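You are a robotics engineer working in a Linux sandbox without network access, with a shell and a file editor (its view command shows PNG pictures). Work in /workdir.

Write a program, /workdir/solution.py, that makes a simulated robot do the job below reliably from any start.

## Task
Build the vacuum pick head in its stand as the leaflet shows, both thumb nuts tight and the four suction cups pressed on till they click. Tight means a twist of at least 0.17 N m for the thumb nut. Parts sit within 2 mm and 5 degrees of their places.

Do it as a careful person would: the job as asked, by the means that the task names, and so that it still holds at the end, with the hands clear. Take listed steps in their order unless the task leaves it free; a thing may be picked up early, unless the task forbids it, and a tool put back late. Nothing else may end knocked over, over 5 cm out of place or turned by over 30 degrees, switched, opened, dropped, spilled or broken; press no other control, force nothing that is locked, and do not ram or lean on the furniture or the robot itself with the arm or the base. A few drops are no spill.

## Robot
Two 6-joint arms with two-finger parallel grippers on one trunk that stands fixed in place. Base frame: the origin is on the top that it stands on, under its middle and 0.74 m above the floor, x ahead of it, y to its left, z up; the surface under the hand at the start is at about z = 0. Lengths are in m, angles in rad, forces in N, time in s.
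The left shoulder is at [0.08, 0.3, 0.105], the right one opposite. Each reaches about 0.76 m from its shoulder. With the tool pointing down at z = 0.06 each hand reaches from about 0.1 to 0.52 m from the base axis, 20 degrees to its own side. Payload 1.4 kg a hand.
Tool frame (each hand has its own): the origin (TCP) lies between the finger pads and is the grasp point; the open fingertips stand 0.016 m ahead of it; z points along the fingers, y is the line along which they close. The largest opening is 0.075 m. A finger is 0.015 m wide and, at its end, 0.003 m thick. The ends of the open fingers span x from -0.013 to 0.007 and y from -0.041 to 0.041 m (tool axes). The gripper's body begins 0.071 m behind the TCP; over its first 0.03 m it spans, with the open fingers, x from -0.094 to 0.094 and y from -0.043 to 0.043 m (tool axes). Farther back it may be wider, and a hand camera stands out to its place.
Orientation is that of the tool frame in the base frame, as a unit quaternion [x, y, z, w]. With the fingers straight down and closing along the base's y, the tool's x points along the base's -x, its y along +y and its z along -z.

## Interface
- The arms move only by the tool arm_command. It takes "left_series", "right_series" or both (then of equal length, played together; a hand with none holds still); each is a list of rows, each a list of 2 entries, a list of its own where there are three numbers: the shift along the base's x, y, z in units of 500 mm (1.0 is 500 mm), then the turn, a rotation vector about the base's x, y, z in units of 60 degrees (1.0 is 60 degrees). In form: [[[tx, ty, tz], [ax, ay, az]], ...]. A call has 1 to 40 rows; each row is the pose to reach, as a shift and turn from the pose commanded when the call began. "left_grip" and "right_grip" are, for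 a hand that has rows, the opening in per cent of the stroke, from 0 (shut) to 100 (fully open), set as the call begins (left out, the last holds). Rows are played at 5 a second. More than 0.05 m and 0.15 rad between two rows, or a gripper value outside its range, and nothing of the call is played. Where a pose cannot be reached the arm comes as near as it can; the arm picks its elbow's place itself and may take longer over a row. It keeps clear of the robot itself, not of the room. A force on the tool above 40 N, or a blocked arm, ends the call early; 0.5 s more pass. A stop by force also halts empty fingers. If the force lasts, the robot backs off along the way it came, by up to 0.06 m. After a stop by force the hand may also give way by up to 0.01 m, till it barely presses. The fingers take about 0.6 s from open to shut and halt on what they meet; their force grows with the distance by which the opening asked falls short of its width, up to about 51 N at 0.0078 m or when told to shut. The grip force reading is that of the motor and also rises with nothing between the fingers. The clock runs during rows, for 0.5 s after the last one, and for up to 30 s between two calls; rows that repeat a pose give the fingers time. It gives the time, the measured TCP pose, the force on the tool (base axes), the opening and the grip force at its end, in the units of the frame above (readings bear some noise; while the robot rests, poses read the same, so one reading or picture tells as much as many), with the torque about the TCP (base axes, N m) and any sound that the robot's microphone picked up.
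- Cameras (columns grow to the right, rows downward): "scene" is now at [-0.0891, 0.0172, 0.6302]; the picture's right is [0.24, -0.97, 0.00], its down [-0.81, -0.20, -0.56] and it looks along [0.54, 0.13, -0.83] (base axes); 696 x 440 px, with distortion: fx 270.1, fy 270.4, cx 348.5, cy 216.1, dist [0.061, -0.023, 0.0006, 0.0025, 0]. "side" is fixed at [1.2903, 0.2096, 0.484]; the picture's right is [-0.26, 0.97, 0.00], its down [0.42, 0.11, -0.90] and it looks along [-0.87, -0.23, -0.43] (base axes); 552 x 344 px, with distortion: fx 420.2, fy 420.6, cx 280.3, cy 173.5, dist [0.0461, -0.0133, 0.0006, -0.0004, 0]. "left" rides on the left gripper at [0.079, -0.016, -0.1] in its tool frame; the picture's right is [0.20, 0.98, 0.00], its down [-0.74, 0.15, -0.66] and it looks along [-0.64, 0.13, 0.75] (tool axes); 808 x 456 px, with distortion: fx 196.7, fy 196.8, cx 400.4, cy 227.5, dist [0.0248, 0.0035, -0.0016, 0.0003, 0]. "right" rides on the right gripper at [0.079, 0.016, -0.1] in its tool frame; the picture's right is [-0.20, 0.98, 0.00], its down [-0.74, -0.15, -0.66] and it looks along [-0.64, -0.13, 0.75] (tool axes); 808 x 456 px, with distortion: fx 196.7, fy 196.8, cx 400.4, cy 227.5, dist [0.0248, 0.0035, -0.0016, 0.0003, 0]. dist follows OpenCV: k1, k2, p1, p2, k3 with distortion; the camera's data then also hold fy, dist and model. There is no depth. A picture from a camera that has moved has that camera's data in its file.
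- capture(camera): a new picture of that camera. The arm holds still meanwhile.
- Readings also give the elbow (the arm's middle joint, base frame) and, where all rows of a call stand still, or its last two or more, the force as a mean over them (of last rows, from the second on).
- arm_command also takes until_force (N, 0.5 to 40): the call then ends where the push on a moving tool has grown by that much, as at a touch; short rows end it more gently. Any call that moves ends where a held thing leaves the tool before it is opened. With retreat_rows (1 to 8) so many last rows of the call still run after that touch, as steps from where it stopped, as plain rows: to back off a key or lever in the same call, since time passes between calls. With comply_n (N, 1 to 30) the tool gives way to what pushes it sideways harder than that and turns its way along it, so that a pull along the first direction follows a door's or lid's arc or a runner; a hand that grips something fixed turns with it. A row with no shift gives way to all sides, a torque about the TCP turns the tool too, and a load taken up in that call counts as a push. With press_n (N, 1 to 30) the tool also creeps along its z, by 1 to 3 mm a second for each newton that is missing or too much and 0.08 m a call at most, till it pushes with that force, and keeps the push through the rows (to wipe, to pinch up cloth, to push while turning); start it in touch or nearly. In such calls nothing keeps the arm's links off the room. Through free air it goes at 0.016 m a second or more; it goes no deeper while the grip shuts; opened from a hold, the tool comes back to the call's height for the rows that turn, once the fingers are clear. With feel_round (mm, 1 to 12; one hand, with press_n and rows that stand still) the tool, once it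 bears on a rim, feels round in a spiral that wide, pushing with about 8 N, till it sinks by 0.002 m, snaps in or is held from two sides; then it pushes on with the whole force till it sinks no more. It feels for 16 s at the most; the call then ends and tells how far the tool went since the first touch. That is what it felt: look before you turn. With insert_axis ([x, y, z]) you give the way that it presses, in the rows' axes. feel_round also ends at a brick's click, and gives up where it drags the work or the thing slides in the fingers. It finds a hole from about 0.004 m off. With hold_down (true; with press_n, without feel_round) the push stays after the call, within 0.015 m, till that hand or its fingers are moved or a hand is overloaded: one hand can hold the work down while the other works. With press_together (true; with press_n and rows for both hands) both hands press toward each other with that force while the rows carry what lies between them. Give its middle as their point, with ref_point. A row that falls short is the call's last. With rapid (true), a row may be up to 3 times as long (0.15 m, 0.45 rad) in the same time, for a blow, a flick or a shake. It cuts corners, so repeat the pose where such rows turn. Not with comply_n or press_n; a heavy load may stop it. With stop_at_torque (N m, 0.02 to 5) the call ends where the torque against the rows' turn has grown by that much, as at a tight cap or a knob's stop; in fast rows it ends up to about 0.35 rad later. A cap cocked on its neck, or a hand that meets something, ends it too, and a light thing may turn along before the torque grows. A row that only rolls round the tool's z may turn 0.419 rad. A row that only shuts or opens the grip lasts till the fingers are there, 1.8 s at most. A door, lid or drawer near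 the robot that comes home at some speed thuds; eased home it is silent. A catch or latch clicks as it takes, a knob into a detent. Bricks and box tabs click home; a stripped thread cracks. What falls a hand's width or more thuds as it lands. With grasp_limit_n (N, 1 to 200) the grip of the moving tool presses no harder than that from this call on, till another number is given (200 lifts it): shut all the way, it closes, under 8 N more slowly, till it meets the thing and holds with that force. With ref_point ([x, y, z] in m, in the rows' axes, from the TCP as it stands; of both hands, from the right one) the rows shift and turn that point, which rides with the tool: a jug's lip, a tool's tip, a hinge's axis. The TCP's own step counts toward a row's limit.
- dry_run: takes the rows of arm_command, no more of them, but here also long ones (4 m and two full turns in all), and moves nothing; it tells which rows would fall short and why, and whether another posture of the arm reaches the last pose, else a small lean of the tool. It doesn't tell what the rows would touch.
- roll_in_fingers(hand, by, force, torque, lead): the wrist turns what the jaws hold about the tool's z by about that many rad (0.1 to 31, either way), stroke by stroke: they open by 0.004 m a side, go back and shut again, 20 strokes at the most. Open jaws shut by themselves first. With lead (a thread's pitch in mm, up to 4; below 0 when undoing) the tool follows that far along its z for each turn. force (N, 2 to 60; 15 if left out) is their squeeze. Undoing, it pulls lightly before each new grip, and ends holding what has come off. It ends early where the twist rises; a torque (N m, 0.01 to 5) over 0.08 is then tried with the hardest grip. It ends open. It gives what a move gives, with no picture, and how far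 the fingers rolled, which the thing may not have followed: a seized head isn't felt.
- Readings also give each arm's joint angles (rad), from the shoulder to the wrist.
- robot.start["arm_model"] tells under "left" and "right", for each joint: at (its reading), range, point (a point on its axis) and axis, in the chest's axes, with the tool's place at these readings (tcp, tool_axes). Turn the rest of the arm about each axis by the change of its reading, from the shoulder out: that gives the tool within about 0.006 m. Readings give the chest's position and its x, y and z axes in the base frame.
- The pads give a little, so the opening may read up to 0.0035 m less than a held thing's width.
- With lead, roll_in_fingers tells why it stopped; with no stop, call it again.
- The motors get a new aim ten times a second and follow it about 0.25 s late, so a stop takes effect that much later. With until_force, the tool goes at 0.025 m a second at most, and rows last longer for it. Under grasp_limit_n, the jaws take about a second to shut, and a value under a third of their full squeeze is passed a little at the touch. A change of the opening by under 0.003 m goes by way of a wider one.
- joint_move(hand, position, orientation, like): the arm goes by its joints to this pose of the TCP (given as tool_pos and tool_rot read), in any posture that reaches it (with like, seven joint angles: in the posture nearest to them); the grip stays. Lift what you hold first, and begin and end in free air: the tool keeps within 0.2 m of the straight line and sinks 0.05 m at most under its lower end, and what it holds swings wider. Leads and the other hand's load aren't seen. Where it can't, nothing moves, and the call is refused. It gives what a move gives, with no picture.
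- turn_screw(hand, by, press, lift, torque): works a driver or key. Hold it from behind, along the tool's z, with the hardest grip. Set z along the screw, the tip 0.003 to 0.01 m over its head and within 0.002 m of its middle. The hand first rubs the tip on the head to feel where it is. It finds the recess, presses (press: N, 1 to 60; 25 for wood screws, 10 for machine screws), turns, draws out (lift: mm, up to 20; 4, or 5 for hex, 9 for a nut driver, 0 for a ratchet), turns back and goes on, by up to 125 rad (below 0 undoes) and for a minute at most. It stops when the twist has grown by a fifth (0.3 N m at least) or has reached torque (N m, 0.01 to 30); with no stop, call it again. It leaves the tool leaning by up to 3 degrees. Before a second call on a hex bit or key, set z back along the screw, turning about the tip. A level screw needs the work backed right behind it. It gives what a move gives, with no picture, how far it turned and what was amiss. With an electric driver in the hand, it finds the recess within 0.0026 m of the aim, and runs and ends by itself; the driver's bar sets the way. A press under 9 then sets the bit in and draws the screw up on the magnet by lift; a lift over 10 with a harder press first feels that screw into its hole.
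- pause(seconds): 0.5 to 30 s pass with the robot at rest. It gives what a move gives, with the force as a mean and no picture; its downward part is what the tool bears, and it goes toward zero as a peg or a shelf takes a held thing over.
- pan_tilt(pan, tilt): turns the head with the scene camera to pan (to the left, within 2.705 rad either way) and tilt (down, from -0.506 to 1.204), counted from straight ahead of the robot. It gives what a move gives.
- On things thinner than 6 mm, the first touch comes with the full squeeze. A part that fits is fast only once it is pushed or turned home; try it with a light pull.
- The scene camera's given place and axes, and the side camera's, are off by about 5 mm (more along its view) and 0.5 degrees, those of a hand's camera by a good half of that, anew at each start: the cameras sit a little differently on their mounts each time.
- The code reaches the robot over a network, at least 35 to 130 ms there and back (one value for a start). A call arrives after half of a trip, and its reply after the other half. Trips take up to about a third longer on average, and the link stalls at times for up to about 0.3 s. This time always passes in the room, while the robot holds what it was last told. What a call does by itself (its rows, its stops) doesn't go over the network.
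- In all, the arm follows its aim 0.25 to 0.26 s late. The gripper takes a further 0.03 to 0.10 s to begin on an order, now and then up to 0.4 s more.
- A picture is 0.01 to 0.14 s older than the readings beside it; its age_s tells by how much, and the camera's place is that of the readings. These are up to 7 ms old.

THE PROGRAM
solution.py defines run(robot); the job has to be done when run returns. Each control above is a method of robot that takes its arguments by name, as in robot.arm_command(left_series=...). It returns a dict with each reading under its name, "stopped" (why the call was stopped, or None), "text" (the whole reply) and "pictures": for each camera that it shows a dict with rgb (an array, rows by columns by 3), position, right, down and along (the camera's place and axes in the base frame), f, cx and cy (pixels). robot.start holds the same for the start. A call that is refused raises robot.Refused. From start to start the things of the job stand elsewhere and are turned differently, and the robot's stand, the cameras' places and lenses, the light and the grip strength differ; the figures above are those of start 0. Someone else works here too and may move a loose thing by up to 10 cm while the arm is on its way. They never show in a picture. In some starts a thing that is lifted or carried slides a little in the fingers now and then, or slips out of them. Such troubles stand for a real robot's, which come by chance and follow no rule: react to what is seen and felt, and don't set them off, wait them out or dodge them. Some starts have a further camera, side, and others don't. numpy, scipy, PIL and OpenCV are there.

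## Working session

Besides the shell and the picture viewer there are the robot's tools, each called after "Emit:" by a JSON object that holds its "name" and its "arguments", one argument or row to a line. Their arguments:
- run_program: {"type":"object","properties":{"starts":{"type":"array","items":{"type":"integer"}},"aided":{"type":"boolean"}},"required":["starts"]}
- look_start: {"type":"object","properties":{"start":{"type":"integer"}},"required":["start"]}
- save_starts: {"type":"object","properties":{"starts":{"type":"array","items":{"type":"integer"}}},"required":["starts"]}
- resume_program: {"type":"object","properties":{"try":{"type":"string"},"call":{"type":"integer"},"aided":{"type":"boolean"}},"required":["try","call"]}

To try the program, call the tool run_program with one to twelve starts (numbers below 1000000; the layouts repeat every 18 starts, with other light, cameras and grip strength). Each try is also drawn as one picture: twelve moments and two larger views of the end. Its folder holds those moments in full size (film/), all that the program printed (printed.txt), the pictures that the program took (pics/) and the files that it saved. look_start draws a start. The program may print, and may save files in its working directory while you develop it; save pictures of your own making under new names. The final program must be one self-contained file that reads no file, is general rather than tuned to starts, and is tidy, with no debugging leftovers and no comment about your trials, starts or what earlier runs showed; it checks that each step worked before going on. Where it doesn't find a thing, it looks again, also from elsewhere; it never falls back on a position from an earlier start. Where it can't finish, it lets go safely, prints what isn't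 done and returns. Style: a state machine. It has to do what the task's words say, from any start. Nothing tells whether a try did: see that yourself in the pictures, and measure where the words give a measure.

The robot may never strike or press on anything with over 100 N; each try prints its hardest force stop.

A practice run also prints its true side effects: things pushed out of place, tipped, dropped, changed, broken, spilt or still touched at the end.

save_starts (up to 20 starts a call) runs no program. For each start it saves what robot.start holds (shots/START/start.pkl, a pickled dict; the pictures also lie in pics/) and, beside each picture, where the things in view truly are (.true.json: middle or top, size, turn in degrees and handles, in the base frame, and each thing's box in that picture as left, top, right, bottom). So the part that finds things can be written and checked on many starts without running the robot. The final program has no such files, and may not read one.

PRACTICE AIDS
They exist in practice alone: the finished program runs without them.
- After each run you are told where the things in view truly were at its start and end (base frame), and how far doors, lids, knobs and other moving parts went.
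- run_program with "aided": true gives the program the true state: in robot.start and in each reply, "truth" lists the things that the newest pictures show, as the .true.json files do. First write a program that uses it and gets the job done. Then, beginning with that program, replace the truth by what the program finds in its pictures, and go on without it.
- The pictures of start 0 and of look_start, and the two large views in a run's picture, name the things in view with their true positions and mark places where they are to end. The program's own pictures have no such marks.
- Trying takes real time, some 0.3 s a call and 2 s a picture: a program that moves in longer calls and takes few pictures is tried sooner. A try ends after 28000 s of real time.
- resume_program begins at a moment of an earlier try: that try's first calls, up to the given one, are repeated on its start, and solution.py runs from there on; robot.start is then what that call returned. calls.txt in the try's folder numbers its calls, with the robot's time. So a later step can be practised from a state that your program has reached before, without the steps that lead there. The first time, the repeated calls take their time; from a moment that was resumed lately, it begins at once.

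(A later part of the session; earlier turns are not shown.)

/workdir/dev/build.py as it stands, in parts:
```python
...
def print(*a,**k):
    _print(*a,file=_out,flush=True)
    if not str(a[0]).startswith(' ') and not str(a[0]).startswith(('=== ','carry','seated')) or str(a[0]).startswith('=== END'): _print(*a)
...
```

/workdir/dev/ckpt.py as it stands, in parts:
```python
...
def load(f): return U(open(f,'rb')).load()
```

```bash
cd /workdir/dev; cat p_hand.py p_plan.py p_grasp.py
```

```text
# ---------------------------------------------------------------- moving a hand

OFFSET_SPREAD = np.array([0.012, 0.012, 0.012, 0.03, 0.035, 0.06])      # of the motors' zeros
WANDER_SPREAD = np.array([0.0012, 0.001, 0.001, 0.003, 0.002, 0.002])   # of what changes with the posture
BACKLASH = np.array([0.002, 0, 0, 0, 0.002, 0.0025])
FRICTION_LAG = np.array([0.009, 0.02, 0.014, 0.015, 0.014, 0.014])


class Lag:
    """How far each soft joint's aim must lead it: a bias from its load, and friction against its motion."""

    def __init__(self):
        self.state = np.c_[np.zeros(6), FRICTION_LAG]
        self.cov = np.tile(np.diag([0.006, 0.003]) ** 2, (6, 1, 1))

    def lead(self, direction):
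        return self.state[:, 0] + self.state[:, 1] * direction

    def direction(self, lead):
        return np.clip((lead - self.state[:, 0]) / self.state[:, 1], -1, 1)

    def loosen(self, bias, friction=0.0):
        self.cov[:, 0, 0] += np.square(bias)
        self.cov[:, 1, 1] += np.square(friction)

    def learn(self, lead, direction, slid):
        """Takes in the lead that is left after a free move."""
        for j in range(6):
            side = direction[j] if slid[j] else np.sign(lead[j] - self.state[j, 0])
            row = np.array([1, side])
            miss = lead[j] - row @ self.state[j]
            if slid[j] or miss * side > 0:
                gain = self.cov[j] @ row / (row @ self.cov[j] @ row + 0.002 ** 2)
                self.state[j] += gain * miss
                self.cov[j] -= np.outer(gain, row @ self.cov[j])
        self.state[:, 1] = np.clip(self.state[:, 1], 0.4 * FRICTION_LAG, 2.5 * FRICTION_LAG)


class Hand:
    """One arm: where it truly is, and moves that make up for its soft joints."""

    def __init__(self, world, side):
        self.world, self.side, belief = world, side, world.belief
        self.foot_slot = belief.add(spread_of(3, 0.1, 2, 0.5))
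        self.offset_slot, self.wander_slot = belief.add(OFFSET_SPREAD), belief.add(WANDER_SPREAD)
        self.mount_slot = belief.add(spread_of(2.3, 0.25))
        self.slots = np.r_[self.foot_slot, self.offset_slot, self.wander_slot, self.mount_slot]
        self.nominal_mount = camera_mount(side)
        self.q, self.slack = np.delete(world.reply[side + "_joint angles"], 2), np.zeros(6)
        self.aim, self.lag, self.held = self.q.copy(), Lag(), None
        self.read(world.reply)

    # Where it is.

    def read(self, reply):
        self.width, self.force = reply[self.side + "_width"], np.array(reply[self.side + "_contact_force"])
        q = np.delete(reply[self.side + "_joint angles"], 2)
        J = jacobian(self.side, q)[:3]
        miss = reply[self.side + "_tool_pos"] - forward(self.side, q)[:3, 3]
        self.set_joints(q + J.T @ np.linalg.solve(J @ J.T + 0.01 * np.eye(3), miss))

    def read_camera(self, view):
        q = joints_for(self.side, view.told @ inverse(self.nominal_mount), -0.1)
        if q is not None and np.abs(q - self.q).max() < 0.05:
            self.set_joints(q)

    def set_joints(self, q):
        step, belief = np.abs(q - self.q).max(), self.world.belief
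        self.slack = np.clip(self.slack - (q - self.q), -BACKLASH, BACKLASH)
        belief.fade(self.wander_slot, np.exp(-step / 0.1), WANDER_SPREAD)
        belief.loosen(self.offset_slot, 0.3 * WANDER_SPREAD * np.sqrt(step))
        self.lag.loosen(0.006 * np.sqrt(step), 0.003 * np.sqrt(step))
        self.q = q

    def errors(self, x):
        x = self.world.belief.x if x is None else x
        base = pose(p=base_of(self.side))
        return base @ small_pose(x[self.foot_slot]) @ inverse(base), x[self.offset_slot] + x[self.wander_slot]

    def pose(self, x=None):
        foot, offsets = self.errors(x)
        return foot @ forward(self.side, self.q + self.slack + offsets)

    def pose_at(self, q):
        foot, offsets = self.errors(None)
        return foot @ forward(self.side, q + offsets)

    def joints_to(self, T, margin=0.02):
        """The readings at which the tool truly has this pose, or None."""
        foot, offsets = self.errors(None)
        q = joints_for(self.side, inverse(foot) @ T, margin - 0.1)
        if q is None or (q - offsets < LOW + margin).any() or (q - offsets > HIGH - margin).any() or q[2] < 0.3 + 2 * margin:
            return None
        return q - offsets

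    def mount(self, x=None):
        return self.nominal_mount @ small_pose((self.world.belief.x if x is None else x)[self.mount_slot])

    def camera(self):
        return self.pose() @ self.mount()

    def calibrate(self, view):
        """Finds how the camera sits on the gripper from the outline of the open fingers."""
        belief = self.world.belief
        fit = Fit(view, [gripper_shape(self.width)], lambda x: [inverse(self.mount(x))], belief.x, belief.cov,
                  active=self.mount_slot)
        if fit.support()[0] > 0.7:
            belief.x, belief.cov = fit.x, fit.cov
        return fit.support()[0] > 0.7

    # How it moves.

    def take_command(self):
        """Makes the pose that the arm is commanded to known exactly."""
        T = forward(self.side, self.q)
        self.aim = self.q.copy()
        self.world.call("joint_move", hand=self.side, position=T[:3, 3].tolist(),
                        orientation=Rotation.from_matrix(T[:3, :3]).as_quat().tolist(), like=np.insert(self.q, 2, 0).tolist())

    def send(self, aims, width=None, **options):
        """Plays these aims of the joints as rows; says whether all of them were played."""
        rows, last = [], self.aim
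        for aim in aims:
            aim = np.clip(aim, LOW + 0.005, HIGH - 0.005)
            aim[2] = max(aim[2], 0.27)
            step = difference(forward(self.side, aim), forward(self.side, last))
            count = int(max(norm(step[:3]) / 0.042, norm(step[3:]) / 0.13)) + 1
            rows += list(np.linspace(last, aim, count + 1)[1:])
            last = aim
        if width is not None:
            options[self.side + "_grip"] = float(np.clip(100 * width / STROKE, 0, 100))
        for first in range(0, len(rows), 40):
            start, chunk = forward(self.side, self.aim), rows[first:first + 40]
            steps = [difference(forward(self.side, aim), start) for aim in chunk]
            options[self.side + "_series"] = [[(s[:3] / 0.5).tolist(), (s[3:] / (60 * DEG)).tolist()] for s in steps]
            reply = self.world.call("arm_command", **options)
            self.aim = chunk[-1]
            if reply["stopped"] or "out of reach" in reply["text"]:
                self.take_command()
                return False
        return True

    def follow(self, path, hold=2, learn=True, **options):
        """Leads the joints along a path of readings, each aim ahead of its joint by the friction."""
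        start, last, aims = self.q, self.q, []
        direction = self.lag.direction(self.aim - self.q)
        travel, slack = np.zeros(6), self.slack
        for q in path:
            step = q - (last + self.slack if last is start else last)
            direction = np.clip(direction + step / 0.001, -1, 1)
            travel = np.where(step * travel >= 0, travel + step, step)
            slack = np.clip(slack - step, -BACKLASH, BACKLASH)
            aims.append(q - slack + self.lag.lead(direction))
            last = q
        if not self.send(aims + aims[-1:] * hold, **options):
            return False
        if learn:
            slid = (np.abs(travel) > 0.004) & (np.abs(self.q - start) > 0.003)
            self.lag.learn(self.aim - self.q, np.sign(travel), slid)
        return True

    def line(self, T, speed=0.04):
        """Readings along the straight way to a true pose, or None where it leaves the reach."""
        start = self.pose()
        way = difference(T, start)
        count = int(max(norm(way[:3]) / (0.2 * speed), norm(way[3:]) / 0.1)) + 1
        path = [self.joints_to(pose(rot_of(t * way[3:]) @ start[:3, :3], start[:3, 3] + t * way[:3]), 0.0)
                for t in np.linspace(0, 1, count + 1)[1:]]
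        return None if any(q is None for q in path) else path

    def move(self, T, speed=0.04, **options):
        path = self.line(T, speed)
        if path is None:
            raise Trouble("a pose is out of reach")
        return self.follow(path, **options)

    def miss(self, T, points):
        """How far these points of the tool are from where they would be at pose T."""
        return apply(self.pose(), points) - apply(T, points)

    def settle(self, T, points, tolerance, tries=4):
        """Moves in free air till these points of the tool are within the tolerance of their places at pose T."""
        for _ in range(tries):
            if np.linalg.norm(self.miss(T, points), axis=1).max() < tolerance:
                break
            self.move(T, hold=1)
        return np.linalg.norm(self.miss(T, points), axis=1).max()

    def grip(self, width, force=200, rows=4):
        self.send([self.aim] * rows, width, grasp_limit_n=force)


class Trouble(Exception):
    """A step that didn't work."""


# ---------------------------------------------------------------- clearances and ways

class Room:
    """What one hand has to keep clear of, as things stand now."""

    def __init__(self, hand, but=()):
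        self.hand, other = hand, hand.world.other(hand)
        self.solids = hand.world.solids(but)
        self.fixed = np.vstack([MAST_BALLS, *arm_balls(other.side, other.q, other.width)])
        self.foot, self.offsets = hand.errors(None)
        leaflet = hand.world.one("leaflet")
        self.stand = None if leaflet is None else inverse(hand.world.one("stand").pose())

    def gap_to_things(self, balls):
        gap = (balls[:, 2] - balls[:, 3]).min()
        for shape, back, size in self.solids:
            own = moved_balls(back, balls)
            near = np.linalg.norm(own[:, :3], axis=1) - own[:, 3] < size + 0.05
            if near.any():
                gap = min(gap, shape.gaps(own[near]).min() - (0.025 if size > 0.2 else 0))
        return gap

    def gap(self, q, width, load=None):
        """The least clearance at these readings; the robot's own parts and the leaflet are given more room."""
        upper, fore, gripper = (moved_balls(self.foot, b) for b in arm_balls(self.hand.side, q + self.offsets, width))
        if load is not None:
            gripper = np.vstack([gripper, moved_balls(self.hand.pose_at(q), load)])
        moving = np.vstack([upper[5:], fore, gripper])
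        own = min(gap_between(gripper, upper), gap_between(moving, self.fixed))
        return min(self.gap_to_things(moving), own - 0.008)

    def way(self, start, goal, width, load=None, wanted=0.02):
        """Readings to pass on the way between two postures, or None."""
        ends = [min(wanted, self.gap(q, width, load) - 0.002) for q in (start, goal)]
        points = [self.hand.pose_at(q)[:3, 3] for q in (start, goal)]

        def free(a, b):
            count = int(np.abs((b - a) * (1, 1, 1, 0.5, 0.4, 0.3)).max() / 0.025) + 2
            for q in np.linspace(a, b, count)[np.random.default_rng(0).permutation(count)]:
                at = self.hand.pose_at(q)[:3, 3]
                needed = min(wanted, *(end + 0.25 * max(norm(at - p) - 0.01, 0) for end, p in zip(ends, points)))
                if self.gap(q, width, load) < needed:
                    return False
            return True

        def raised(q, angle):
            return np.clip(q + angle * np.array([0, -1, 0.2, 0.3, 0, 0]), LOW + 0.05, HIGH - 0.05)

        rng = np.random.default_rng(1)
        routes = [[]] + [[raised(start, a), raised(goal, b)] for a, b in ((0.12, 0.12), (0.25, 0.25), (0.45, 0.45), (0.7, 0.7))]
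        for _ in range(120):
            middle = raised(start + rng.uniform(0, 1, 6) * (goal - start) + rng.normal(0, 0.25, 6), rng.uniform(0.1, 0.8))
            routes.append([raised(start, rng.uniform(0, 0.4)), middle, raised(goal, rng.uniform(0, 0.4))])
        for route in routes:
            stops = [start, *route, goal]
            if all(free(a, b) for a, b in zip(stops, stops[1:])):
                return stops[1:]
        return None


def travel(hand, goal, width=None, pace=0.11):
    """Takes the hand, with what it holds, to these readings by a free way."""
    load = None if hand.held is None else moved_balls(hand.held.pose_on_parent(), hand.held.balls())
    stops = Room(hand).way(hand.q, goal, max(hand.width, width or 0), load)
    if stops is None:
        raise Trouble("no free way")
    stops = np.array([hand.q, *stops])
    along = np.r_[0, np.cumsum(np.abs(np.diff(stops, axis=0) * (1.3, 1.3, 1.3, 0.9, 0.9, 0.9)).max(1) + 1e-9)]
    share = np.linspace(0, 1, int(1.25 * along[-1] / pace) + 3)[1:]
    eased = share - 0.15 * np.sin(2 * np.pi * share) * (np.abs(share - 0.5) / 0.5) ** 0.5 / 1.6
    path = np.column_stack([np.interp(eased * along[-1], along, column) for column in stops.T])
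    if not hand.follow(list(path), hold=3, width=width):
        raise Trouble("the arm was stopped on its way")


# ---------------------------------------------------------------- ways to hold the parts

class Grasp:
    """A way to hold a part: where the fingertips pinch it (mm), and how the tool leans and turns on it."""

    def __init__(self, at, width, pitch, yaw=None, roll=0.0, flat=False, cost=0.0):
        self.at, self.width, self.pitch, self.yaw, self.roll = np.array(at) * MM, width * MM, pitch, yaw, roll
        self.flat, self.cost = flat, cost
        self.tip = np.array([1.5 + 5 * np.sin(pitch), 0, 14]) * MM

    def tool(self, part_pose, heading=None, roll=0.0):
        """The tool's pose on the part; on a round part it has the heading, in the base frame, that is given."""
        yaw = heading - yaw_of(part_pose) if self.yaw is None else self.yaw
        R = rot_z(yaw) @ rot_x(roll) @ tool_axes(0, self.pitch)
        return part_pose @ pose(R, self.at - R @ self.tip)


def grasps_for(kind):
    pitches = np.arange(-25, 75, 5) * DEG
    if kind in ("stem", "cup", "nut"):
        height, width = {"stem": (15, 12), "cup": (8.5, 20), "nut": (6, 24)}[kind]
        return [Grasp((0, 0, height), width, pitch, cost=abs(pitch - 10 * DEG)) for pitch in pitches]
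    grasps = []
    width, height = (36, 6) if kind == "bar" else (30, 3)
    for x in (0, -20, 20, -40, 40, -60, 60, -75, 75, -90, 90):
        for yaw in (0, np.pi):
            for roll in np.array([0] if kind == "bar" else [0, -10, 10, -20, 20, -30, 30]) * DEG:
                z = height + 8 * (kind == "bar" and abs(x) > 50)
                grasps += [Grasp((x, 0, z), width, pitch, yaw, roll, True, abs(pitch - 10 * DEG) + abs(x) / 60 + 4 * abs(roll))
                           for pitch in pitches]
    if kind == "bar":
        grasps += [Grasp((x, 0, BAR_HEIGHT + 5), 8, pitch, yaw, cost=2 + abs(pitch) + 0.5 * abs(np.sin(yaw)))
                   for x in STUDS for yaw in np.arange(0, 360, 15) * DEG for pitch in pitches[5:]]
    return sorted(grasps, key=lambda grasp: grasp.cost)


class Station:
    """A place where a hand takes or leaves a part, with the poses that the tool can have there."""

    def __init__(self, hand, part, poses, lift, taking):
        self.hand, self.poses, self.lift, self.taking = hand, poses, lift, taking
        self.room, self.part = Room(hand, but=[part]), part

    def cost(self, grasp, part_pose, heading):
        tool = grasp.tool(part_pose, heading, grasp.roll * self.taking)
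        path = [self.hand.joints_to(shifted(tool, h * UP), 0.05) for h in (0, self.lift)]
        if any(q is None for q in path):
            return np.inf
        opening = grasp.width + SPARE_OPENING
        body = moved_balls(inverse(part_pose) @ tool, gripper_balls(self.hand.side, opening)[2 * len(FINGER_BALLS):])
        gap = min(self.room.gap(path[0], opening), self.room.gap(path[1], opening), self.part.shape.gaps(body).min())
        if gap < 0.0005:
            return np.inf
        margin = min(min((q - LOW).min(), (HIGH - q).min(), q[2] - 0.3) for q in path)
        return 0.002 / (gap + 0.001) + 0.05 / margin + 0.1 * abs(path[0][5]) + 0.2 * abs(path[0][4] - np.pi / 2)

    def best(self, grasp):
        """The cost, part pose and heading of the best way to be here with this grasp."""
        out = self.poses[0][:3, 3] - base_of(self.hand.side)
        headings = [None] if grasp.yaw is not None else np.arctan2(out[1], out[0]) + np.arange(-120, 121, 10) * DEG
        return min(((self.cost(grasp, T, heading), T, heading) for T in self.poses for heading in headings), key=lambda c: c[0])


class Carry:
    """The best way for one hand to take a part from where it is to one of some poses."""

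    def __init__(self, world, part, goals):
        self.cost = np.inf
        for hand in world.hands.values():
            source = Station(hand, part, [part.pose()], LIFT[part.kind], True)
            target = Station(hand, part, goals, HOVER[part.kind], False)
            for grasp in sorted(grasps_for(part.kind), key=lambda g: g.cost):
                if grasp.cost > self.cost:
                    break
                taking = source.best(grasp)
                if grasp.cost + taking[0] < self.cost:
                    leaving = target.best(grasp)
                    if grasp.cost + taking[0] + leaving[0] < self.cost:
                        self.cost, self.hand, self.grasp = grasp.cost + taking[0] + leaving[0], hand, grasp
                        self.take_heading, self.goal, self.leave_heading = taking[2], leaving[1], leaving[2]


SPARE_OPENING = 0.012
LIFT = {"bar": 0.04, "plate": 0.03, "stem": 0.036, "cup": 0.025, "nut": 0.025}
HOVER = {"bar": 0.03, "plate": 0.058, "stem": 0.03, "cup": 0.025, "nut": 0.03}
```

```bash
cd /workdir/dev; cat p_job.py dev_tail.py build.py ckpt.py h_cal.py
```

```text
# ---------------------------------------------------------------- the job

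FOLDED = np.array([0, -0.7, 2.0, 1.3, np.pi / 2, 0])
SWUNG_OUT = np.array([-1.75, 0, 1.5, 1.3, np.pi / 2, 0])
SEARCH_ORDER = ("leaflet", "stand", "plate rest", "board", "block", "bar rest", "nut")


class Job:
    def __init__(self, robot):
        self.world = World(robot)
        self.head_slot = self.world.belief.add(spread_of(6, 0.6))

    def fold(self, hand, goal):
        count = int(np.abs(goal - hand.q).max() / 0.1) + 2
        hand.follow(list(np.linspace(hand.q, goal, count)[1:]), hold=3)

    def prepare(self):
        world = self.world
        for hand in world.hands.values():
            hand.calibrate(View(world.reply["pictures"][hand.side]) if "pictures" in world.reply and hand.side in world.reply["pictures"]
                           else world.view(hand.side))
        for hand in world.hands.values():
            hand.take_command()
            self.fold(hand, np.r_[hand.q[0], FOLDED[1:]])
        self.fold(world.hands["left"], SWUNG_OUT)
        return "survey"

    def survey(self):
        world = self.world
        world.call("pan_tilt", pan=0.15, tilt=1.03)
        view = world.view("scene")
        world.hide_robot(view, view.told)
        overview = Overview(view, view.told)
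        for kind in SEARCH_ORDER:
            found = []
            for score, *guess in overview.candidates(kind, 3):
                at, support = overview.refine(kind, *guess)
                found.append((score + support, score, support, at))
            for total, score, support, at in sorted(found, key=lambda f: -f[0])[:2 if kind == "nut" else 1]:
                print(kind, round(score, 2), round(support, 2), at)
                thing = world.add(kind, None, flat_pose(*at), spread_of(9, 1.0 * (kind != "nut"), 0, 0))
                for load, along, z in LOADS[kind]:
                    world.add(load, thing, place(along, z), spread_of(0.3, 0.3 * (load in ("bar", "plate")), 0, 0))
                overview.cover(kind, flat_pose(*at))
        return "bar"

    def line_up(self, hand, goal, points, tolerance, looks=4):
        for _ in range(looks):
            self.world.look(hand)
            if np.linalg.norm(hand.miss(goal(), points), axis=1).max() < tolerance:
                return True
            hand.settle(goal(), points, 0.7 * tolerance)
        return False

    def take(self, part, carry):
        world, hand, grasp = self.world, carry.hand, carry.grasp

        def goal(height=0.0):
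            return shifted(grasp.tool(part.pose(), carry.take_heading, grasp.roll), height * UP)
        travel(hand, hand.joints_to(goal(LIFT[part.kind])), grasp.width + SPARE_OPENING)
        world.belief.loosen(part.root().slot, spread_of(2, 1.0 * (part.kind != "nut"), 0, 0))
        world.look(hand)
        hand.settle(goal(LIFT[part.kind] - 0.006), [grasp.tip], 0.002, 2)
        hand.move(goal(0.002))
        self.line_up(hand, goal, [grasp.tip], 0.0012)
        hand.grip(0, GRIP[part.kind], 7)
        world.look(hand)
        local = inverse(hand.pose()) @ part.pose()
        across = local[:3, 1] * np.sign(local[1, 1]) if grasp.flat else np.array([0, 1.0, 0]) - local[1, 2] * local[:3, 2]
        R = rot_of(np.cross(across / norm(across), (0, 1, 0))) @ local[:3, :3]
        part.put(hand, pose(R, apply(local, grasp.at) * (1, 0, 1) - R @ grasp.at), np.zeros(6))
        hand.held = part
        self.loosen_hold(hand, 1.0)
        hand.lag.loosen(0.01 * (part.kind in ("bar", "plate")))
        hand.move(shifted(hand.pose(), LIFT[part.kind] * UP))
        world.look(hand)

    def loosen_hold(self, hand, amount):
        at = inverse(hand.held.pose_on_parent()) @ pose(p=(2 * MM, 0, 6 * MM))
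        turned = np.cross(at[:3, 3], at[:3, :3].T).T
        A = np.block([[at[:3, :3], turned], [np.zeros((3, 3)), at[:3, :3]]]) * amount * np.r_[np.array([1, 0.3, 1]) * MM, np.array([0.5, 2, 0.5]) * DEG]
        self.world.belief.cov[np.ix_(hand.held.slot, hand.held.slot)] += A @ A.T

    def holding(self, hand, carry, part_pose):
        """The tool's pose that brings the held part to this pose."""
        local = hand.held.pose_on_parent()
        if carry.leave_heading is not None:
            y = (part_pose @ inverse(local))[:3, 1]
            part_pose = part_pose @ pose(rot_z(carry.leave_heading - np.arctan2(-y[0], y[1])))
        return part_pose @ inverse(local)

    def put(self, part, carry, parent, local, entry, points):
        world, hand = self.world, carry.hand
        if carry.leave_heading is None and (parent.pose() @ local)[:3, 0] @ carry.goal[:3, 0] < 0:
            local = local @ pose(rot_z(np.pi))

        def goal(height=0.0):
            return shifted(self.holding(hand, carry, parent.pose() @ local), height * UP)
        travel(hand, hand.joints_to(goal(HOVER[part.kind])))
        self.loosen_hold(hand, 0.5)
        world.look(hand)
        points = apply(part.pose_on_parent(), np.array(points) * MM)
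        hand.move(goal(entry + 0.004))
        self.line_up(hand, lambda: goal(entry + 0.003), points, 0.001)
        for height in np.linspace(entry + 0.003, -0.002, int(entry / 0.005) + 3)[1:]:
            hand.move(goal(height), 0.02, learn=False)
        world.look(hand)
        hand.grip(hand.width + SPARE_OPENING, 200)
        part.put(parent, local, spread_of(1.5, 1, 2, 2))
        hand.held = None
        hand.move(shifted(hand.pose(), HOVER[part.kind] * UP))
        world.look(hand)
        print("seated", part.kind, world.belief.x[part.slot] * 1000)

    def transfer(self, part, parent, local, entry, points):
        goals = [parent.pose() @ local]
        carry = Carry(self.world, part, goals + [goals[0] @ pose(rot_z(np.pi))] * (part.kind in ("bar", "plate")))
        g = carry.grasp
        print("carry", part.kind, carry.hand.side, round(carry.cost, 2), g.at, round(g.pitch / DEG), g.yaw, g.roll, carry.take_heading, carry.leave_heading)
        other = self.world.other(carry.hand)
        if other.q[1] > -0.5 and other.q[0] > -1.5:
            travel(other, FOLDED if other.side == "right" else SWUNG_OUT)
        self.take(part, carry)
        self.put(part, carry, parent, local, entry, points)

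    def bar(self):
        self.transfer(self.world.one("bar"), self.world.one("stand"), place(0, POCKET_FLOOR), 0.010, [(-90, 0, 0), (90, 0, 0)])
        return "stem"

    def stem(self):
        bar = self.world.one("bar")
        stems = [s for s in self.world.all("stem") if s.parent is not bar]
        hand = self.world.hands["right"]
        holes = sorted(HOLES, key=lambda x: -norm((bar.pose() @ place(x, 0))[:3, 3] - stems[0].pose()[:3, 3]))
        self.transfer(stems[0], bar, place(holes[4 - len(stems)], BAR_HEIGHT), SPIGOT * MM, [(0, 0, -SPIGOT)])
        return "stem" if len(stems) > 1 else "plate"

    def plate(self):
        self.transfer(self.world.one("plate"), self.world.one("bar"), place(0, BAR_HEIGHT + FLANGE), 0.042, [(-60, 0, 0), (60, 0, 0)])
        return None


GRIP = {"bar": 200, "plate": 200, "stem": 30, "cup": 25, "nut": 30}


def run(robot):
    job, state = Job(robot), "prepare"
    while state:
        state = getattr(job, state)()

# ================= development only =================
import sys as _sys, time as _time, pickle as _pickle, traceback as _tb
_sys.path.insert(0, '/workdir/dev')
import ckpt as _ck
np.set_printoptions(precision=3, suppress=True, linewidth=220)
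def _f(v, k=1000, n=1): return '[' + ' '.join(f'{x*k:.{n}f}' for x in np.ravel(v)) + ']'
class _Robot:
    def __init__(s, r, n): s.r, s.start, s.Refused, s.n, s.truth, s.t, s.log = r, r.start, r.Refused, n, None, 0, []
    def __getattr__(s, name):
        def f(**k):
            rep = getattr(s.r, name)(**k); s.n += 1
            s.truth = rep.get('truth', s.truth); s.t = rep.get('time', s.t)
            s.log.append((s.n, name, k, {a: b for a, b in rep.items() if a not in ('pictures', 'truth', 'arm_model')}))
            extra = [l for l in rep['text'].split('\n') if not l.startswith(('left_', 'right_', 'time', 'chest', 'head', 'truth', 'Picture', 'picture', 'ok', 'OK')) and 'joints allow' not in l and l.strip()]
            if name != 'capture' and (rep['stopped'] or extra): print(f'  #{s.n} {name} !!', rep['stopped'], str(extra)[:400])
            return rep
        return f
_send = Hand.send
def send(self, aims, width=None, **o):
    q0 = self.q.copy(); ok = _send(self, aims, width, **o); r = self.world.robot
    print(f'  #{r.n} t{r.t:.0f} {self.side[0]} n{len(aims)} p{_f(self.pose()[:3,3])} dq{_f(self.q-q0,n=0)} lag{_f(self.aim-self.q,n=0)} F{_f(self.force,1,0)} w{self.width*1000:.1f}' + (f' {({k:v for k,v in o.items() if "series" not in k})}' if o else ''))
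    return ok
Hand.send = send
_move = Hand.move
def move(self, T, *a, **o):
    ok = _move(self, T, *a, **o); d = difference(self.pose(), T)
    print(f'      miss{_f(d[:3])} {_f(d[3:],1/DEG)}'); return ok
Hand.move = move
_NAMES = {'bar': 'vacuum bar', 'plate': 'keeper plate', 'stem': 'cup stem', 'cup': 'suction cup', 'nut': 'thumb nut', 'block': 'stem block', 'board': 'peg board'}
_MID = {'bar': 11, 'plate': 4, 'stem': 15.5, 'cup': 11, 'nut': 8, 'block': 10, 'board': 8}
def _truth(world, t):
    T = world.robot.truth; T = T['things'] if isinstance(T, dict) else T
    if not T or t.kind not in _NAMES: return ''
    c = apply(t.pose(), (0, 0, _MID[t.kind] * MM)); m = [x for x in T if x['name'] == _NAMES[t.kind]]
    if not m: return ''
    x = min(m, key=lambda x: norm(x['centre'] - c))
    return f" true{_f(x['centre'],n=0)} yaw{x['yaw']} tilt{x['tilt']} err{_f(c-x['centre'])}"
_look = World.look
def look(self, hand, *a, **k):
    p0 = hand.pose(); t0 = _time.process_time(); s = _look(self, hand, *a, **k); d = difference(hand.pose(), p0); fit = s.fit; n = self.robot.n
    sup = ' '.join(f'{t.kind[:2]}{s.support(t)[0]:.1f}/{s.support(t)[1]:.0f}' for t in s.things if s.support(t)[1] > 12 and norm(t.pose()[:3,3]-hand.pose()[:3,3]) < .13)
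    print(f'  #{n} LOOK {hand.side[0]} sup{fit.support()[0]:.2f} z{fit.surprise:.1f} jump{_f(d[:3])}{_f(d[3:],1/DEG)} {sup} cpu{_time.process_time()-t0:.1f}')
    if hand.held is not None:
        t = hand.held; L = t.pose_on_parent()
        print(f'      held {t.kind} at{_f(t.pose()[:3,3])} up{_f(t.pose()[:2,2],1/DEG)} yaw{yaw_of(t.pose())/DEG:.1f} inhand{_f(L[:3,3])} x{_f(self.belief.x[t.slot])}' + _truth(self, t))
    if _OVERLAY and len(fit.owner):
        im = cv2.resize(s.view.rgb, None, fx=2, fy=2, interpolation=cv2.INTER_CUBIC).clip(0, 255).astype(np.uint8)
        for uv, f in zip(fit.outline.pixels(fit.x), fit.found):
            cv2.circle(im, tuple((((uv + .5) * 2 - .5) * 16).round().astype(int).tolist()), 11, (0, 255, 0) if f else (255, 0, 0), -1, cv2.LINE_AA, 4)
        cv2.imwrite(f'ov{n:04d}.jpg', im[:700, 300:1316][::-1, ::-1, ::-1], [cv2.IMWRITE_JPEG_QUALITY, 88])
    return s
World.look = look
def run(robot):
    r = _Robot(robot, _RESUME[1] if _RESUME else 0); _ck.G.update(globals()); _ck.G['_robot'] = r; t0 = _time.time()
    r.truth = robot.start.get('truth')
    if _RESUME: job, state = _ck.load(_RESUME[0])
    else: job, state = Job(r), 'prepare'
    try:
        if _HOOK: state = _HOOK(job, state)
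        while state and state != _STOP:
            print(f'=== {state} #{r.n} t{r.t:.0f} real{_time.time()-t0:.0f}'); _ck.save((job, state), f'ck{r.n:04d}.pkl')
            state = job.step(state) if hasattr(job, 'step') else getattr(job, state)()
        print(f'=== END {state} #{r.n} t{r.t:.0f} real{_time.time()-t0:.0f}'); _ck.save((job, state), f'ck{r.n:04d}.pkl')
        if hasattr(job, 'finish') and not state: job.finish()
    except Exception: print(_tb.format_exc())
    for h in job.world.hands.values(): print(h.side, 'foot', _f(job.world.belief.x[h.foot_slot]), 'off', _f(job.world.belief.x[h.offset_slot]), 'lag', _f(h.lag.state.T, n=0))
    _pickle.dump(r.log, open('log.pkl', 'wb'))
import sys,re,glob
a=dict(x.split('=') for x in sys.argv[1:] if '=' in x)
src=open('/workdir/dev/p_head.py').read() if glob.glob('/workdir/dev/p_head.py') else ''
for p in open('/workdir/dev/parts.txt').read().split(): src+=open(f'/workdir/dev/{p}.py').read().strip('\n')+'\n\n\n'
src=src.rstrip('\n')+'\n'
if 'final' not in sys.argv:
    res=None
    if 'ck' in a:
        run,n=a['ck'].split(':');res=(glob.glob(f'/workdir/runs/{run}*/ck{int(n):04d}.pkl')[0],int(n));print(res)
    src+=f"\n_RESUME={res!r}\n_STOP={a.get('stop')!r}\n_OVERLAY={a.get('ov','1')=='1'}\n_HOOK=None\n"
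    tail=open('/workdir/dev/dev_tail.py').read()
    if 'quiet' not in a or a['quiet']=='1':
        tail+='''
_out=open('trace.txt','w');_print=print
def print(*a,**k):
    _print(*a,file=_out,flush=True)
    if not str(a[0]).startswith(' ') and not str(a[0]).startswith(('=== ','carry','seated')) or str(a[0]).startswith('=== END'): _print(*a)
'''
    src+=tail
    if 'hook' in a: src+='\n'+open('/workdir/dev/'+a['hook']).read()+'\n_HOOK=hook\n'
open('/workdir/solution.py','w').write(src);compile(src,'solution.py','exec');print(len(src.split('\n')),'lines')
import pickle,io
G={}
def make(name):
    c=G[name];return c.__new__(c)
class P(pickle.Pickler):
    def persistent_id(s,o):
        if o is G.get('_robot'): return 'robot'
    def reducer_override(s,o):
        n=type(o).__name__
        if G.get(n) is type(o):
            if n in('View','Sight','Fit'): return (type(None),())
            return (make,(n,),o.__dict__)
        return NotImplemented
class U(pickle.Unpickler):
    def persistent_load(s,i): return G['_robot']
def save(o,f):
    with open(f,'wb') as h: P(h).dump(o)
def load(f): return U(open(f,'rb')).load()
def hook(job, state):
    job.prepare(); job.survey(); w = job.world; rng = np.random.default_rng(int(w.reply['left_tool_pos'][0] * 1e4)); data = []; dry = []
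    for side in ('left', 'right'):
        h = w.hands[side]; room = Room(h); n = 0
        if side == 'right' and w.one('stand').pose()[0, 3] > 0.3: break
        while n < 12:
            yaw = -SIDE[side] * rng.uniform(-60, 20) * DEG; r = rng.uniform(0.2, 0.72); pitch = np.clip((r - 0.35) * 170 + rng.uniform(0, 25), 0, 70) * DEG
            T = pose(tool_axes(yaw + rng.uniform(-.6, .6), pitch), base_of(side) + (r * np.cos(yaw), r * np.sin(yaw), rng.uniform(0.1, 0.15)))
            q = h.joints_to(T, 0.1)
            if q is None or room.gap(q, .075) < 0.035: continue
            try: travel(h, q)
            except Trouble as e: print('trouble', e); continue
            n += 1; data.append((side, 'fast', None, h.q.copy(), h.aim.copy(), h.q.copy()))
            s = rng.choice([-1, 1], 6) * np.array([0.03, 0.045, 0.04, 0.045, 0.04, 0.04])
            for k in (1, -1, 1):
                q0 = h.q.copy(); h.send(list(np.linspace(h.aim, q + k * s, 6)[1:]) + [q + k * s] * 2)
                data.append((side, 'slow', np.sign(k * s), q0, h.aim.copy(), h.q.copy()))
        if side == 'left':
            room = Room(h); m = 0
            while m < 60:
                near = m % 3 == 2
                yaw = rng.uniform(-150, 20) * DEG if not near else rng.uniform(-115, -75) * DEG; r = rng.uniform(0.08, 0.27) if not near else rng.uniform(0.2, 0.36)
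                T = pose(tool_axes(yaw + rng.uniform(-1.5, 1.5), rng.uniform(-20, 60) * DEG), base_of(side) + (r * np.cos(yaw), r * np.sin(yaw), rng.uniform(0.02, 0.15)))
                q = joints_for(side, T, 0.03)
                if q is None: continue
                up, fo, gr = arm_balls(side, q, h.width); g1, g2 = gap_between(gr, up), gap_between(np.vstack([fo, gr]), MAST_BALLS)
                if not -0.02 < min(g1, g2) < 0.04: continue
                d = difference(T, forward(side, h.aim)); m += 1
                try: txt = w.robot.r.dry_run(left_series=[[(d[:3] / .5).tolist(), (d[3:] / (60 * DEG)).tolist()]])['text']
                except Exception as e: txt = 'EXC ' + str(e)
                dry.append((q, g1, g2, txt))
            travel(h, SWUNG_OUT)
    _pickle.dump((data, dry), open('cal.pkl', 'wb'))
    return None
```

```bash
cd /workdir/dev; cat armerr.py | head -60; cat lib.py; grep -n '!!' ../runs/008_start*/trace.txt | cut -c1-400; grep -n -B6 -A3 '!!' ../runs/008_start13/trace.txt | cut -c1-250 | head -50
```

```text
src=open('/workdir/dev/ba.py').read().split("if __name__")[0];exec(src)
from base1 import fk,ik
from scipy.optimize import least_squares
data,GG=pickle.load(open('ba1.pkl','rb'))
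def FK(h,q): p,R=fk(h,q);return pose(R,p)
def torques(h,q):
    def U(q):
        s=-1 if h=='left' else 1;R=rot_y(q[1]);p1=R@[0,0,.264];R=R@rot_y(q[2]-np.pi/2);p2=p1+R@[.245,0,.06];R=R@rot_y(q[3]);p3=p2+R@[.074,0,0]
        T=FK(h,q);g=apply(T,[[-.04,0,-.1]])[0][2]
        return 9.81*(1.2*p1[2]/2+1.0*(p1[2]+p2[2])/2+.45*p2[2]+.4*p3[2]+.75*g)
    return np.array([(U(q+1e-5*e)-U(q))/1e-5 for e in np.eye(6)])
rows=[]
for d in data:
    v=View(load_pic(d['f']));T=v.told@inverse(mount(d['h']));q=ik(d['h'],T[:3,3],T[:3,:3])
    L=pickle.load(open(os.path.dirname(d['f'])+'/../log.pkl','rb'))
    e=min([e for e in L if 'cp' in e and e['h']==d['h']],key=lambda e:norm(e['cp']-T[:3,3])+norm(vector_of(e['cR']@T[:3,:3].T))*.1)
    qc=ik(d['h'],e['cp'],e['cR'])
    rows.append(dict(k=(d['st'],d['h']),h=d['h'],q=q,lag=qc-q,cam=d['cam'],tau=torques(d['h'],q)))
ks=sorted({r['k'] for r in rows});W=np.r_[[1/.0005]*3,[1/.003]*3]
def res(x,mode,show=False):
    out=[];flex=x[:6]*(mode&1>0);bl=x[6:12]*(mode&2>0)
    for r in rows:
        i=12+18*ks.index(r['k'])
        T=small_pose(x[i+12:i+18]*(mode&4>0))@FK(r['h'],r['q']+x[i:i+6]-flex*r['tau']-bl*np.tanh(r['lag']/.005))@mount(r['h'])@small_pose(x[i+6:i+12])
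        e=difference(r['cam']@inverse(mount(r['h'])),T@inverse(mount(r['h'])));out.append(e*W)
    if show: return np.array(out)/W
    return np.r_[np.ravel(out),x[:6]/.02,x[6:12]/.02,x[12:]/np.tile(np.r_[[.04]*6,[.003]*3,[.006]*3,[.003]*3,[.005]*3],len(ks))]
for mode in(0,1,2,3,7):
    s=least_squares(res,np.zeros(12+18*len(ks)),args=(mode,),max_nfev=6);e=res(s.x,mode,True)
    print('mode',mode,'rms mm/deg',(e.std(0)*np.r_[[1e3]*3,[1/DEG]*3]).round(2),'flex',s.x[:6]*1e3,'bl',s.x[6:12]*1e3)
    if mode in(3,7):
        for j,k in enumerate(ks): y=s.x[12+18*j:30+18*j];print(k,(y[:6]*1e3).round(0),(y[6:]*1e3).round(1))
print(np.array([r['tau'] for r in rows]).mean(0),np.array([r['tau'] for r in rows]).std(0))
import sys,os,glob,pickle,json,time
sys.path.insert(0,'/workdir/dev')
from util import load_pic,montage,crop
PARTS=[l.strip() for l in open('/workdir/dev/parts.txt') if l.strip()]
for _p in PARTS:
    exec(compile(open(f'/workdir/dev/{_p}.py').read(),f'/workdir/dev/{_p}.py','exec'))
np.set_printoptions(precision=4,suppress=True,linewidth=200)
def truth(s):
    T={}
    for f in glob.glob(f'/workdir/shots/{s}/pics/*.true.json'):
        for t in json.load(open(f))['things']: T[(t['name'],tuple(t['centre']))]=t
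    return list(T.values())
def start(s): return pickle.load(open(f'/workdir/shots/{s}/start.pkl','rb'))
../runs/008_start13/trace.txt:85:  #82 arm_command !! stopped in row 13 (right hand): the force on the tool passed its limit at 43 N (the readings are from after the stop); the commanded pose is now the measured one ['stops so far: 1, the hardest at 43 N', 'stopped in row 13 (right hand): the force on the tool passed its limit at 43 N (the readings are from after the stop); the commanded pose is n
../runs/008_start13/trace.txt:86:  #83 joint_move !! None ['stops so far: 1, the hardest at 43 N']
../runs/008_start13/trace.txt:89:  #84 arm_command !! None ['stops so far: 1, the hardest at 43 N']
../runs/008_start13/trace.txt:90:  #85 arm_command !! None ['stops so far: 1, the hardest at 43 N']
../runs/008_start13/trace.txt:92:  #86 arm_command !! None ['stops so far: 1, the hardest at 43 N']
../runs/008_start13/trace.txt:94:  #87 arm_command !! None ['stops so far: 1, the hardest at 43 N']
../runs/008_start13/trace.txt:96:  #88 arm_command !! None ['stops so far: 1, the hardest at 43 N']
../runs/008_start13/trace.txt:98:  #89 arm_command !! None ['stops so far: 1, the hardest at 43 N']
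../runs/008_start13/trace.txt:100:  #90 arm_command !! None ['stops so far: 1, the hardest at 43 N']
../runs/008_start13/trace.txt:102:  #91 arm_command !! None ['stops so far: 1, the hardest at 43 N']
../runs/008_start13/trace.txt:104:  #92 arm_command !! None ['stops so far: 1, the hardest at 43 N']
../runs/008_start13/trace.txt:106:  #93 arm_command !! None ['stops so far: 1, the hardest at 43 N']
../runs/008_start13/trace.txt:108:  #94 arm_command !! None ['stops so far: 1, the hardest at 43 N']
../runs/008_start13/trace.txt:110:  #95 arm_command !! None ['stops so far: 1, the hardest at 43 N']
../runs/008_start13/trace.txt:112:  #96 arm_command !! None ['stops so far: 1, the hardest at 43 N']
../runs/008_start13/trace.txt:114:  #97 arm_command !! None ['stops so far: 1, the hardest at 43 N']
../runs/008_start13/trace.txt:116:  #98 arm_command !! None ['stops so far: 1, the hardest at 43 N']
../runs/008_start13/trace.txt:118:  #99 arm_command !! None ['stops so far: 1, the hardest at 43 N']
../runs/008_start13/trace.txt:120:  #100 arm_command !! None ['stops so far: 1, the hardest at 43 N']
../runs/008_start13/trace.txt:122:  #101 arm_command !! None ['stops so far: 1, the hardest at 43 N']
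../runs/008_start13/trace.txt:124:  #102 arm_command !! None ['stops so far: 1, the hardest at 43 N']
../runs/008_start13/trace.txt:126:  #103 arm_command !! None ['stops so far: 1, the hardest at 43 N']
../runs/008_start13/trace.txt:128:  #104 arm_command !! None ['stops so far: 1, the hardest at 43 N']
../runs/008_start13/trace.txt:130:  #105 arm_command !! None ['stops so far: 1, the hardest at 43 N']
../runs/008_start13/trace.txt:132:  #106 arm_command !! None ['stops so far: 1, the hardest at 43 N']
../runs/008_start13/trace.txt:134:  #107 arm_command !! None ['stops so far: 1, the hardest at 43 N']
../runs/008_start13/trace.txt:136:  #108 arm_command !! None ['stops so far: 1, the hardest at 43 N']
79-  #75 t229 r n7 p[266.8 -194.2 131.6] dq[-51 -66 -51 70 -63 55] lag[-5 -11 -20 13 -8 14] F[0 1 -3] w75.1
80-  #76 t231 r n7 p[270.6 -194.3 104.0] dq[48 68 45 -64 63 -55] lag[6 11 15 -13 8 -11] F[-0 -1 3] w75.1
81-  #77 t236 r n17 p[381.1 75.5 121.1] dq[388 587 -833 -219 -321 -884] lag[2 22 -17 -10 -10 -11] F[-5 -5 -2] w75.1
82-  #78 t238 r n7 p[397.6 63.1 102.0] dq[-33 24 29 -30 34 -24] lag[-5 22 11 -17 11 -10] F[-1 -0 2] w75.1
83-  #79 t240 r n7 p[368.8 81.6 139.0] dq[51 -44 -61 64 -56 56] lag[4 -24 -9 9 -13 14] F[0 -0 -3] w75.1
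84-  #80 t242 r n7 p[397.8 62.6 99.8] dq[-52 41 75 -76 56 -56] lag[-4 25 -4 -4 10 -10] F[-5 -3 1] w75.1
85:  #82 arm_command !! stopped in row 13 (right hand): the force on the tool passed its limit at 43 N (the readings are from after the stop); the commanded pose is now the measured one ['stops so far: 1, the hardest at 43 N', 'stopped in row 13 (rig
86:  #83 joint_move !! None ['stops so far: 1, the hardest at 43 N']
87-  #83 t255 r n40 p[695.2 -514.1 241.0] dq[-998 256 -515 -583 721 684] lag[-1 2 -1 -0 -2 0] F[5 -1 2] w75.1
88-trouble the arm was stopped on its way
89:  #84 arm_command !! None ['stops so far: 1, the hardest at 43 N']
90:  #85 arm_command !! None ['stops so far: 1, the hardest at 43 N']
91-  #85 t266 r n34 p[271.9 -146.5 131.4] dq[823 -776 1100 944 -470 30] lag[-4 13 -17 -9 -9 1] F[-5 -2 -3] w75.1
92:  #86 arm_command !! None ['stops so far: 1, the hardest at 43 N']
93-  #86 t268 r n7 p[268.7 -148.8 146.5] dq[14 -35 -25 36 30 16] lag[8 -19 -15 10 14 13] F[1 -1 -2] w75.1
94:  #87 arm_command !! None ['stops so far: 1, the hardest at 43 N']
95-  #87 t270 r n7 p[275.8 -149.9 117.7] dq[-46 56 59 -73 -54 -56] lag[-6 14 6 -6 -12 -11] F[-2 -0 2] w75.1
96:  #88 arm_command !! None ['stops so far: 1, the hardest at 43 N']
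97-  #88 t272 r n7 p[268.6 -148.4 147.0] dq[49 -55 -62 76 57 59] lag[5 -20 -12 8 11 10] F[2 0 -1] w75.1
98:  #89 arm_command !! None ['stops so far: 1, the hardest at 43 N']
99-  #89 t275 r n11 p[411.4 -134.6 120.5] dq[-179 65 64 -599 -22 -157] lag[-4 13 16 -17 -9 -7] F[-2 -1 3] w75.1
100:  #90 arm_command !! None ['stops so far: 1, the hardest at 43 N']
101-  #90 t277 r n7 p[391.2 -126.5 115.6] dq[38 -22 35 24 -24 -16] lag[1 -23 13 13 -14 -14] F[5 2 1] w75.1
102:  #91 arm_command !! None ['stops so far: 1, the hardest at 43 N']
103-  #91 t279 r n7 p[425.9 -137.8 116.9] dq[-53 48 -44 -63 55 53] lag[-5 19 -22 -14 11 14] F[-6 -2 -3] w75.1
104:  #92 arm_command !! None ['stops so far: 1, the hardest at 43 N']
105-  #92 t281 r n7 p[391.2 -126.9 116.4] dq[53 -51 45 63 -54 -54] lag[2 -20 12 14 -15 -13] F[7 2 1] w75.1
106:  #93 arm_command !! None ['stops so far: 1, the hardest at 43 N']
107-  #93 t284 r n12 p[256.0 -21.4 129.8] dq[502 249 -397 547 12 -178] lag[5 23 -20 12 10 -13] F[-4 -7 -3] w75.1
108:  #94 arm_command !! None ['stops so far: 1, the hardest at 43 N']
109-  #94 t286 r n7 p[263.1 -10.9 139.7] dq[-22 -10 -33 -25 -36 26] lag[-5 -26 -11 -17 -8 11] F[-1 1 -3] w75.1
110:  #95 arm_command !! None ['stops so far: 1, the hardest at 43 N']
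111-  #95 t288 r n7 p[245.0 -31.3 115.3] dq[48 48 55 69 57 -58] lag[7 16 14 4 14 -11] F[0 -0 1] w75.1
112:  #96 arm_command !! None ['stops so far: 1, the hardest at 43 N']
113-  #96 t290 r n7 p[264.2 -10.6 140.9] dq[-49 -50 -57 -71 -56 54] lag[-5 -23 -9 -15 -10 15] F[2 2 -1] w75.1
114:  #97 arm_command !! None ['stops so far: 1, the hardest at 43 N']
115-  #97 t298 r n31 p[529.0 -459.9 122.8] dq[-1307 221 -208 -383 -71 -36] lag[0 14 -10 -17 -9 -8] F[-7 4 -3] w75.1
116:  #98 arm_command !! None ['stops so far: 1, the hardest at 43 N']
117-  #98 t300 r n7 p[545.3 -442.8 122.9] dq[35 17 -16 -32 -26 38] lag[3 20 -15 -14 -12 9] F[-9 3 -2] w75.1
118:  #99 arm_command !! None ['stops so far: 1, the hardest at 43 N']
119-  #99 t302 r n7 p[510.2 -468.0 121.1] dq[-53 -46 58 58 59 -61] lag[-5 -23 8 18 10 -10] F[8 -4 2] w75.1
120:  #100 arm_command !! None ['stops so far: 1, the hardest at 43 N']
121-  #100 t304 r n7 p[543.0 -442.3 122.3] dq[53 39 -44 -60 -55 59] lag[2 28 -28 -12 -15 11] F[-10 2 -3] w75.1
122:  #101 arm_command !! None ['stops so far: 1, the hardest at 43 N']
123-  #101 t306 r n7 p[623.6 -357.0 115.5] dq[186 73 -3 -281 -7 11] lag[-3 16 -11 -15 -10 8] F[-8 1 -1] w75.1
124:  #102 arm_command !! None ['stops so far: 1, the hardest at 43 N']
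125-  #102 t308 r n7 p[623.7 -352.1 112.0] dq[13 -8 28 -26 26 31] lag[6 -35 11 -17 15 12] F[9 -2 1] w75.1
126:  #103 arm_command !! None ['stops so far: 1, the hardest at 43 N']
127-  #103 t310 r n7 p[620.5 -372.2 107.7] dq[-50 34 -56 59 -52 -59] lag[-4 20 -13 14 -13 -10] F[-10 4 -3] w75.1
128:  #104 arm_command !! None ['stops so far: 1, the hardest at 43 N']
```

```bash
cd /workdir/dev; cat > t_cal.py <<'E'
import pickle,numpy as np
np.set_printoptions(precision=2,suppress=True,linewidth=200)
rows=[]
for s in (13,14,3,11):
    data,dry=pickle.load(open(f'../runs/008_start{s}/cal.pkl','rb'))
    print(s,len(data),len(dry))
    rows+=dry
import re,collections
def cls(t):
    t=re.sub(r'[-\d.]+','#',t)
    return t[:160]
c=collections.Counter(cls(r[3]) for r in rows)
for k,v in c.most_common(12): print(v,repr(k))
E
python3 t_cal.py
```

```text
13 96 60
14 96 60
3 48 60
11 48 60
82 'every row is in reach'
77 "left hand would fall short: row # (row #: the arm would meet the robot's body; short by # m and # rad; no clear posture reaches the last pose from here; it does"
37 "left hand would fall short: row # (row #: the arm would meet the robot's body; short by # m and # rad; another posture of the arm reaches the last pose)"
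27 "left hand would fall short: row # (row #: the arm would meet the robot's body; short by # m and # rad; no clear posture reaches the last pose from here)"
6 'left hand would fall short: row # (row #: joint # at its end (# is at the shoulder); short by # m and # rad; another posture of the arm reaches the last pose)'
4 'left hand would fall short: row # (row #: joint # at its end (# is at the shoulder); short by # m and # rad; no clear posture reaches the last pose from here; i'
4 'left hand would fall short: row # (row #: joint #, # at its end (# is at the shoulder); short by # m and # rad; no clear posture reaches the last pose from here'
2 'left hand would fall short: row # (row #: joint #, # at its end (# is at the shoulder); short by # m and # rad; another posture of the arm reaches the last pose'
1 'left hand would fall short: row # (row #: joint # at its end (# is at the shoulder); short by # m and # rad; no clear posture reaches the last pose from here)'
```

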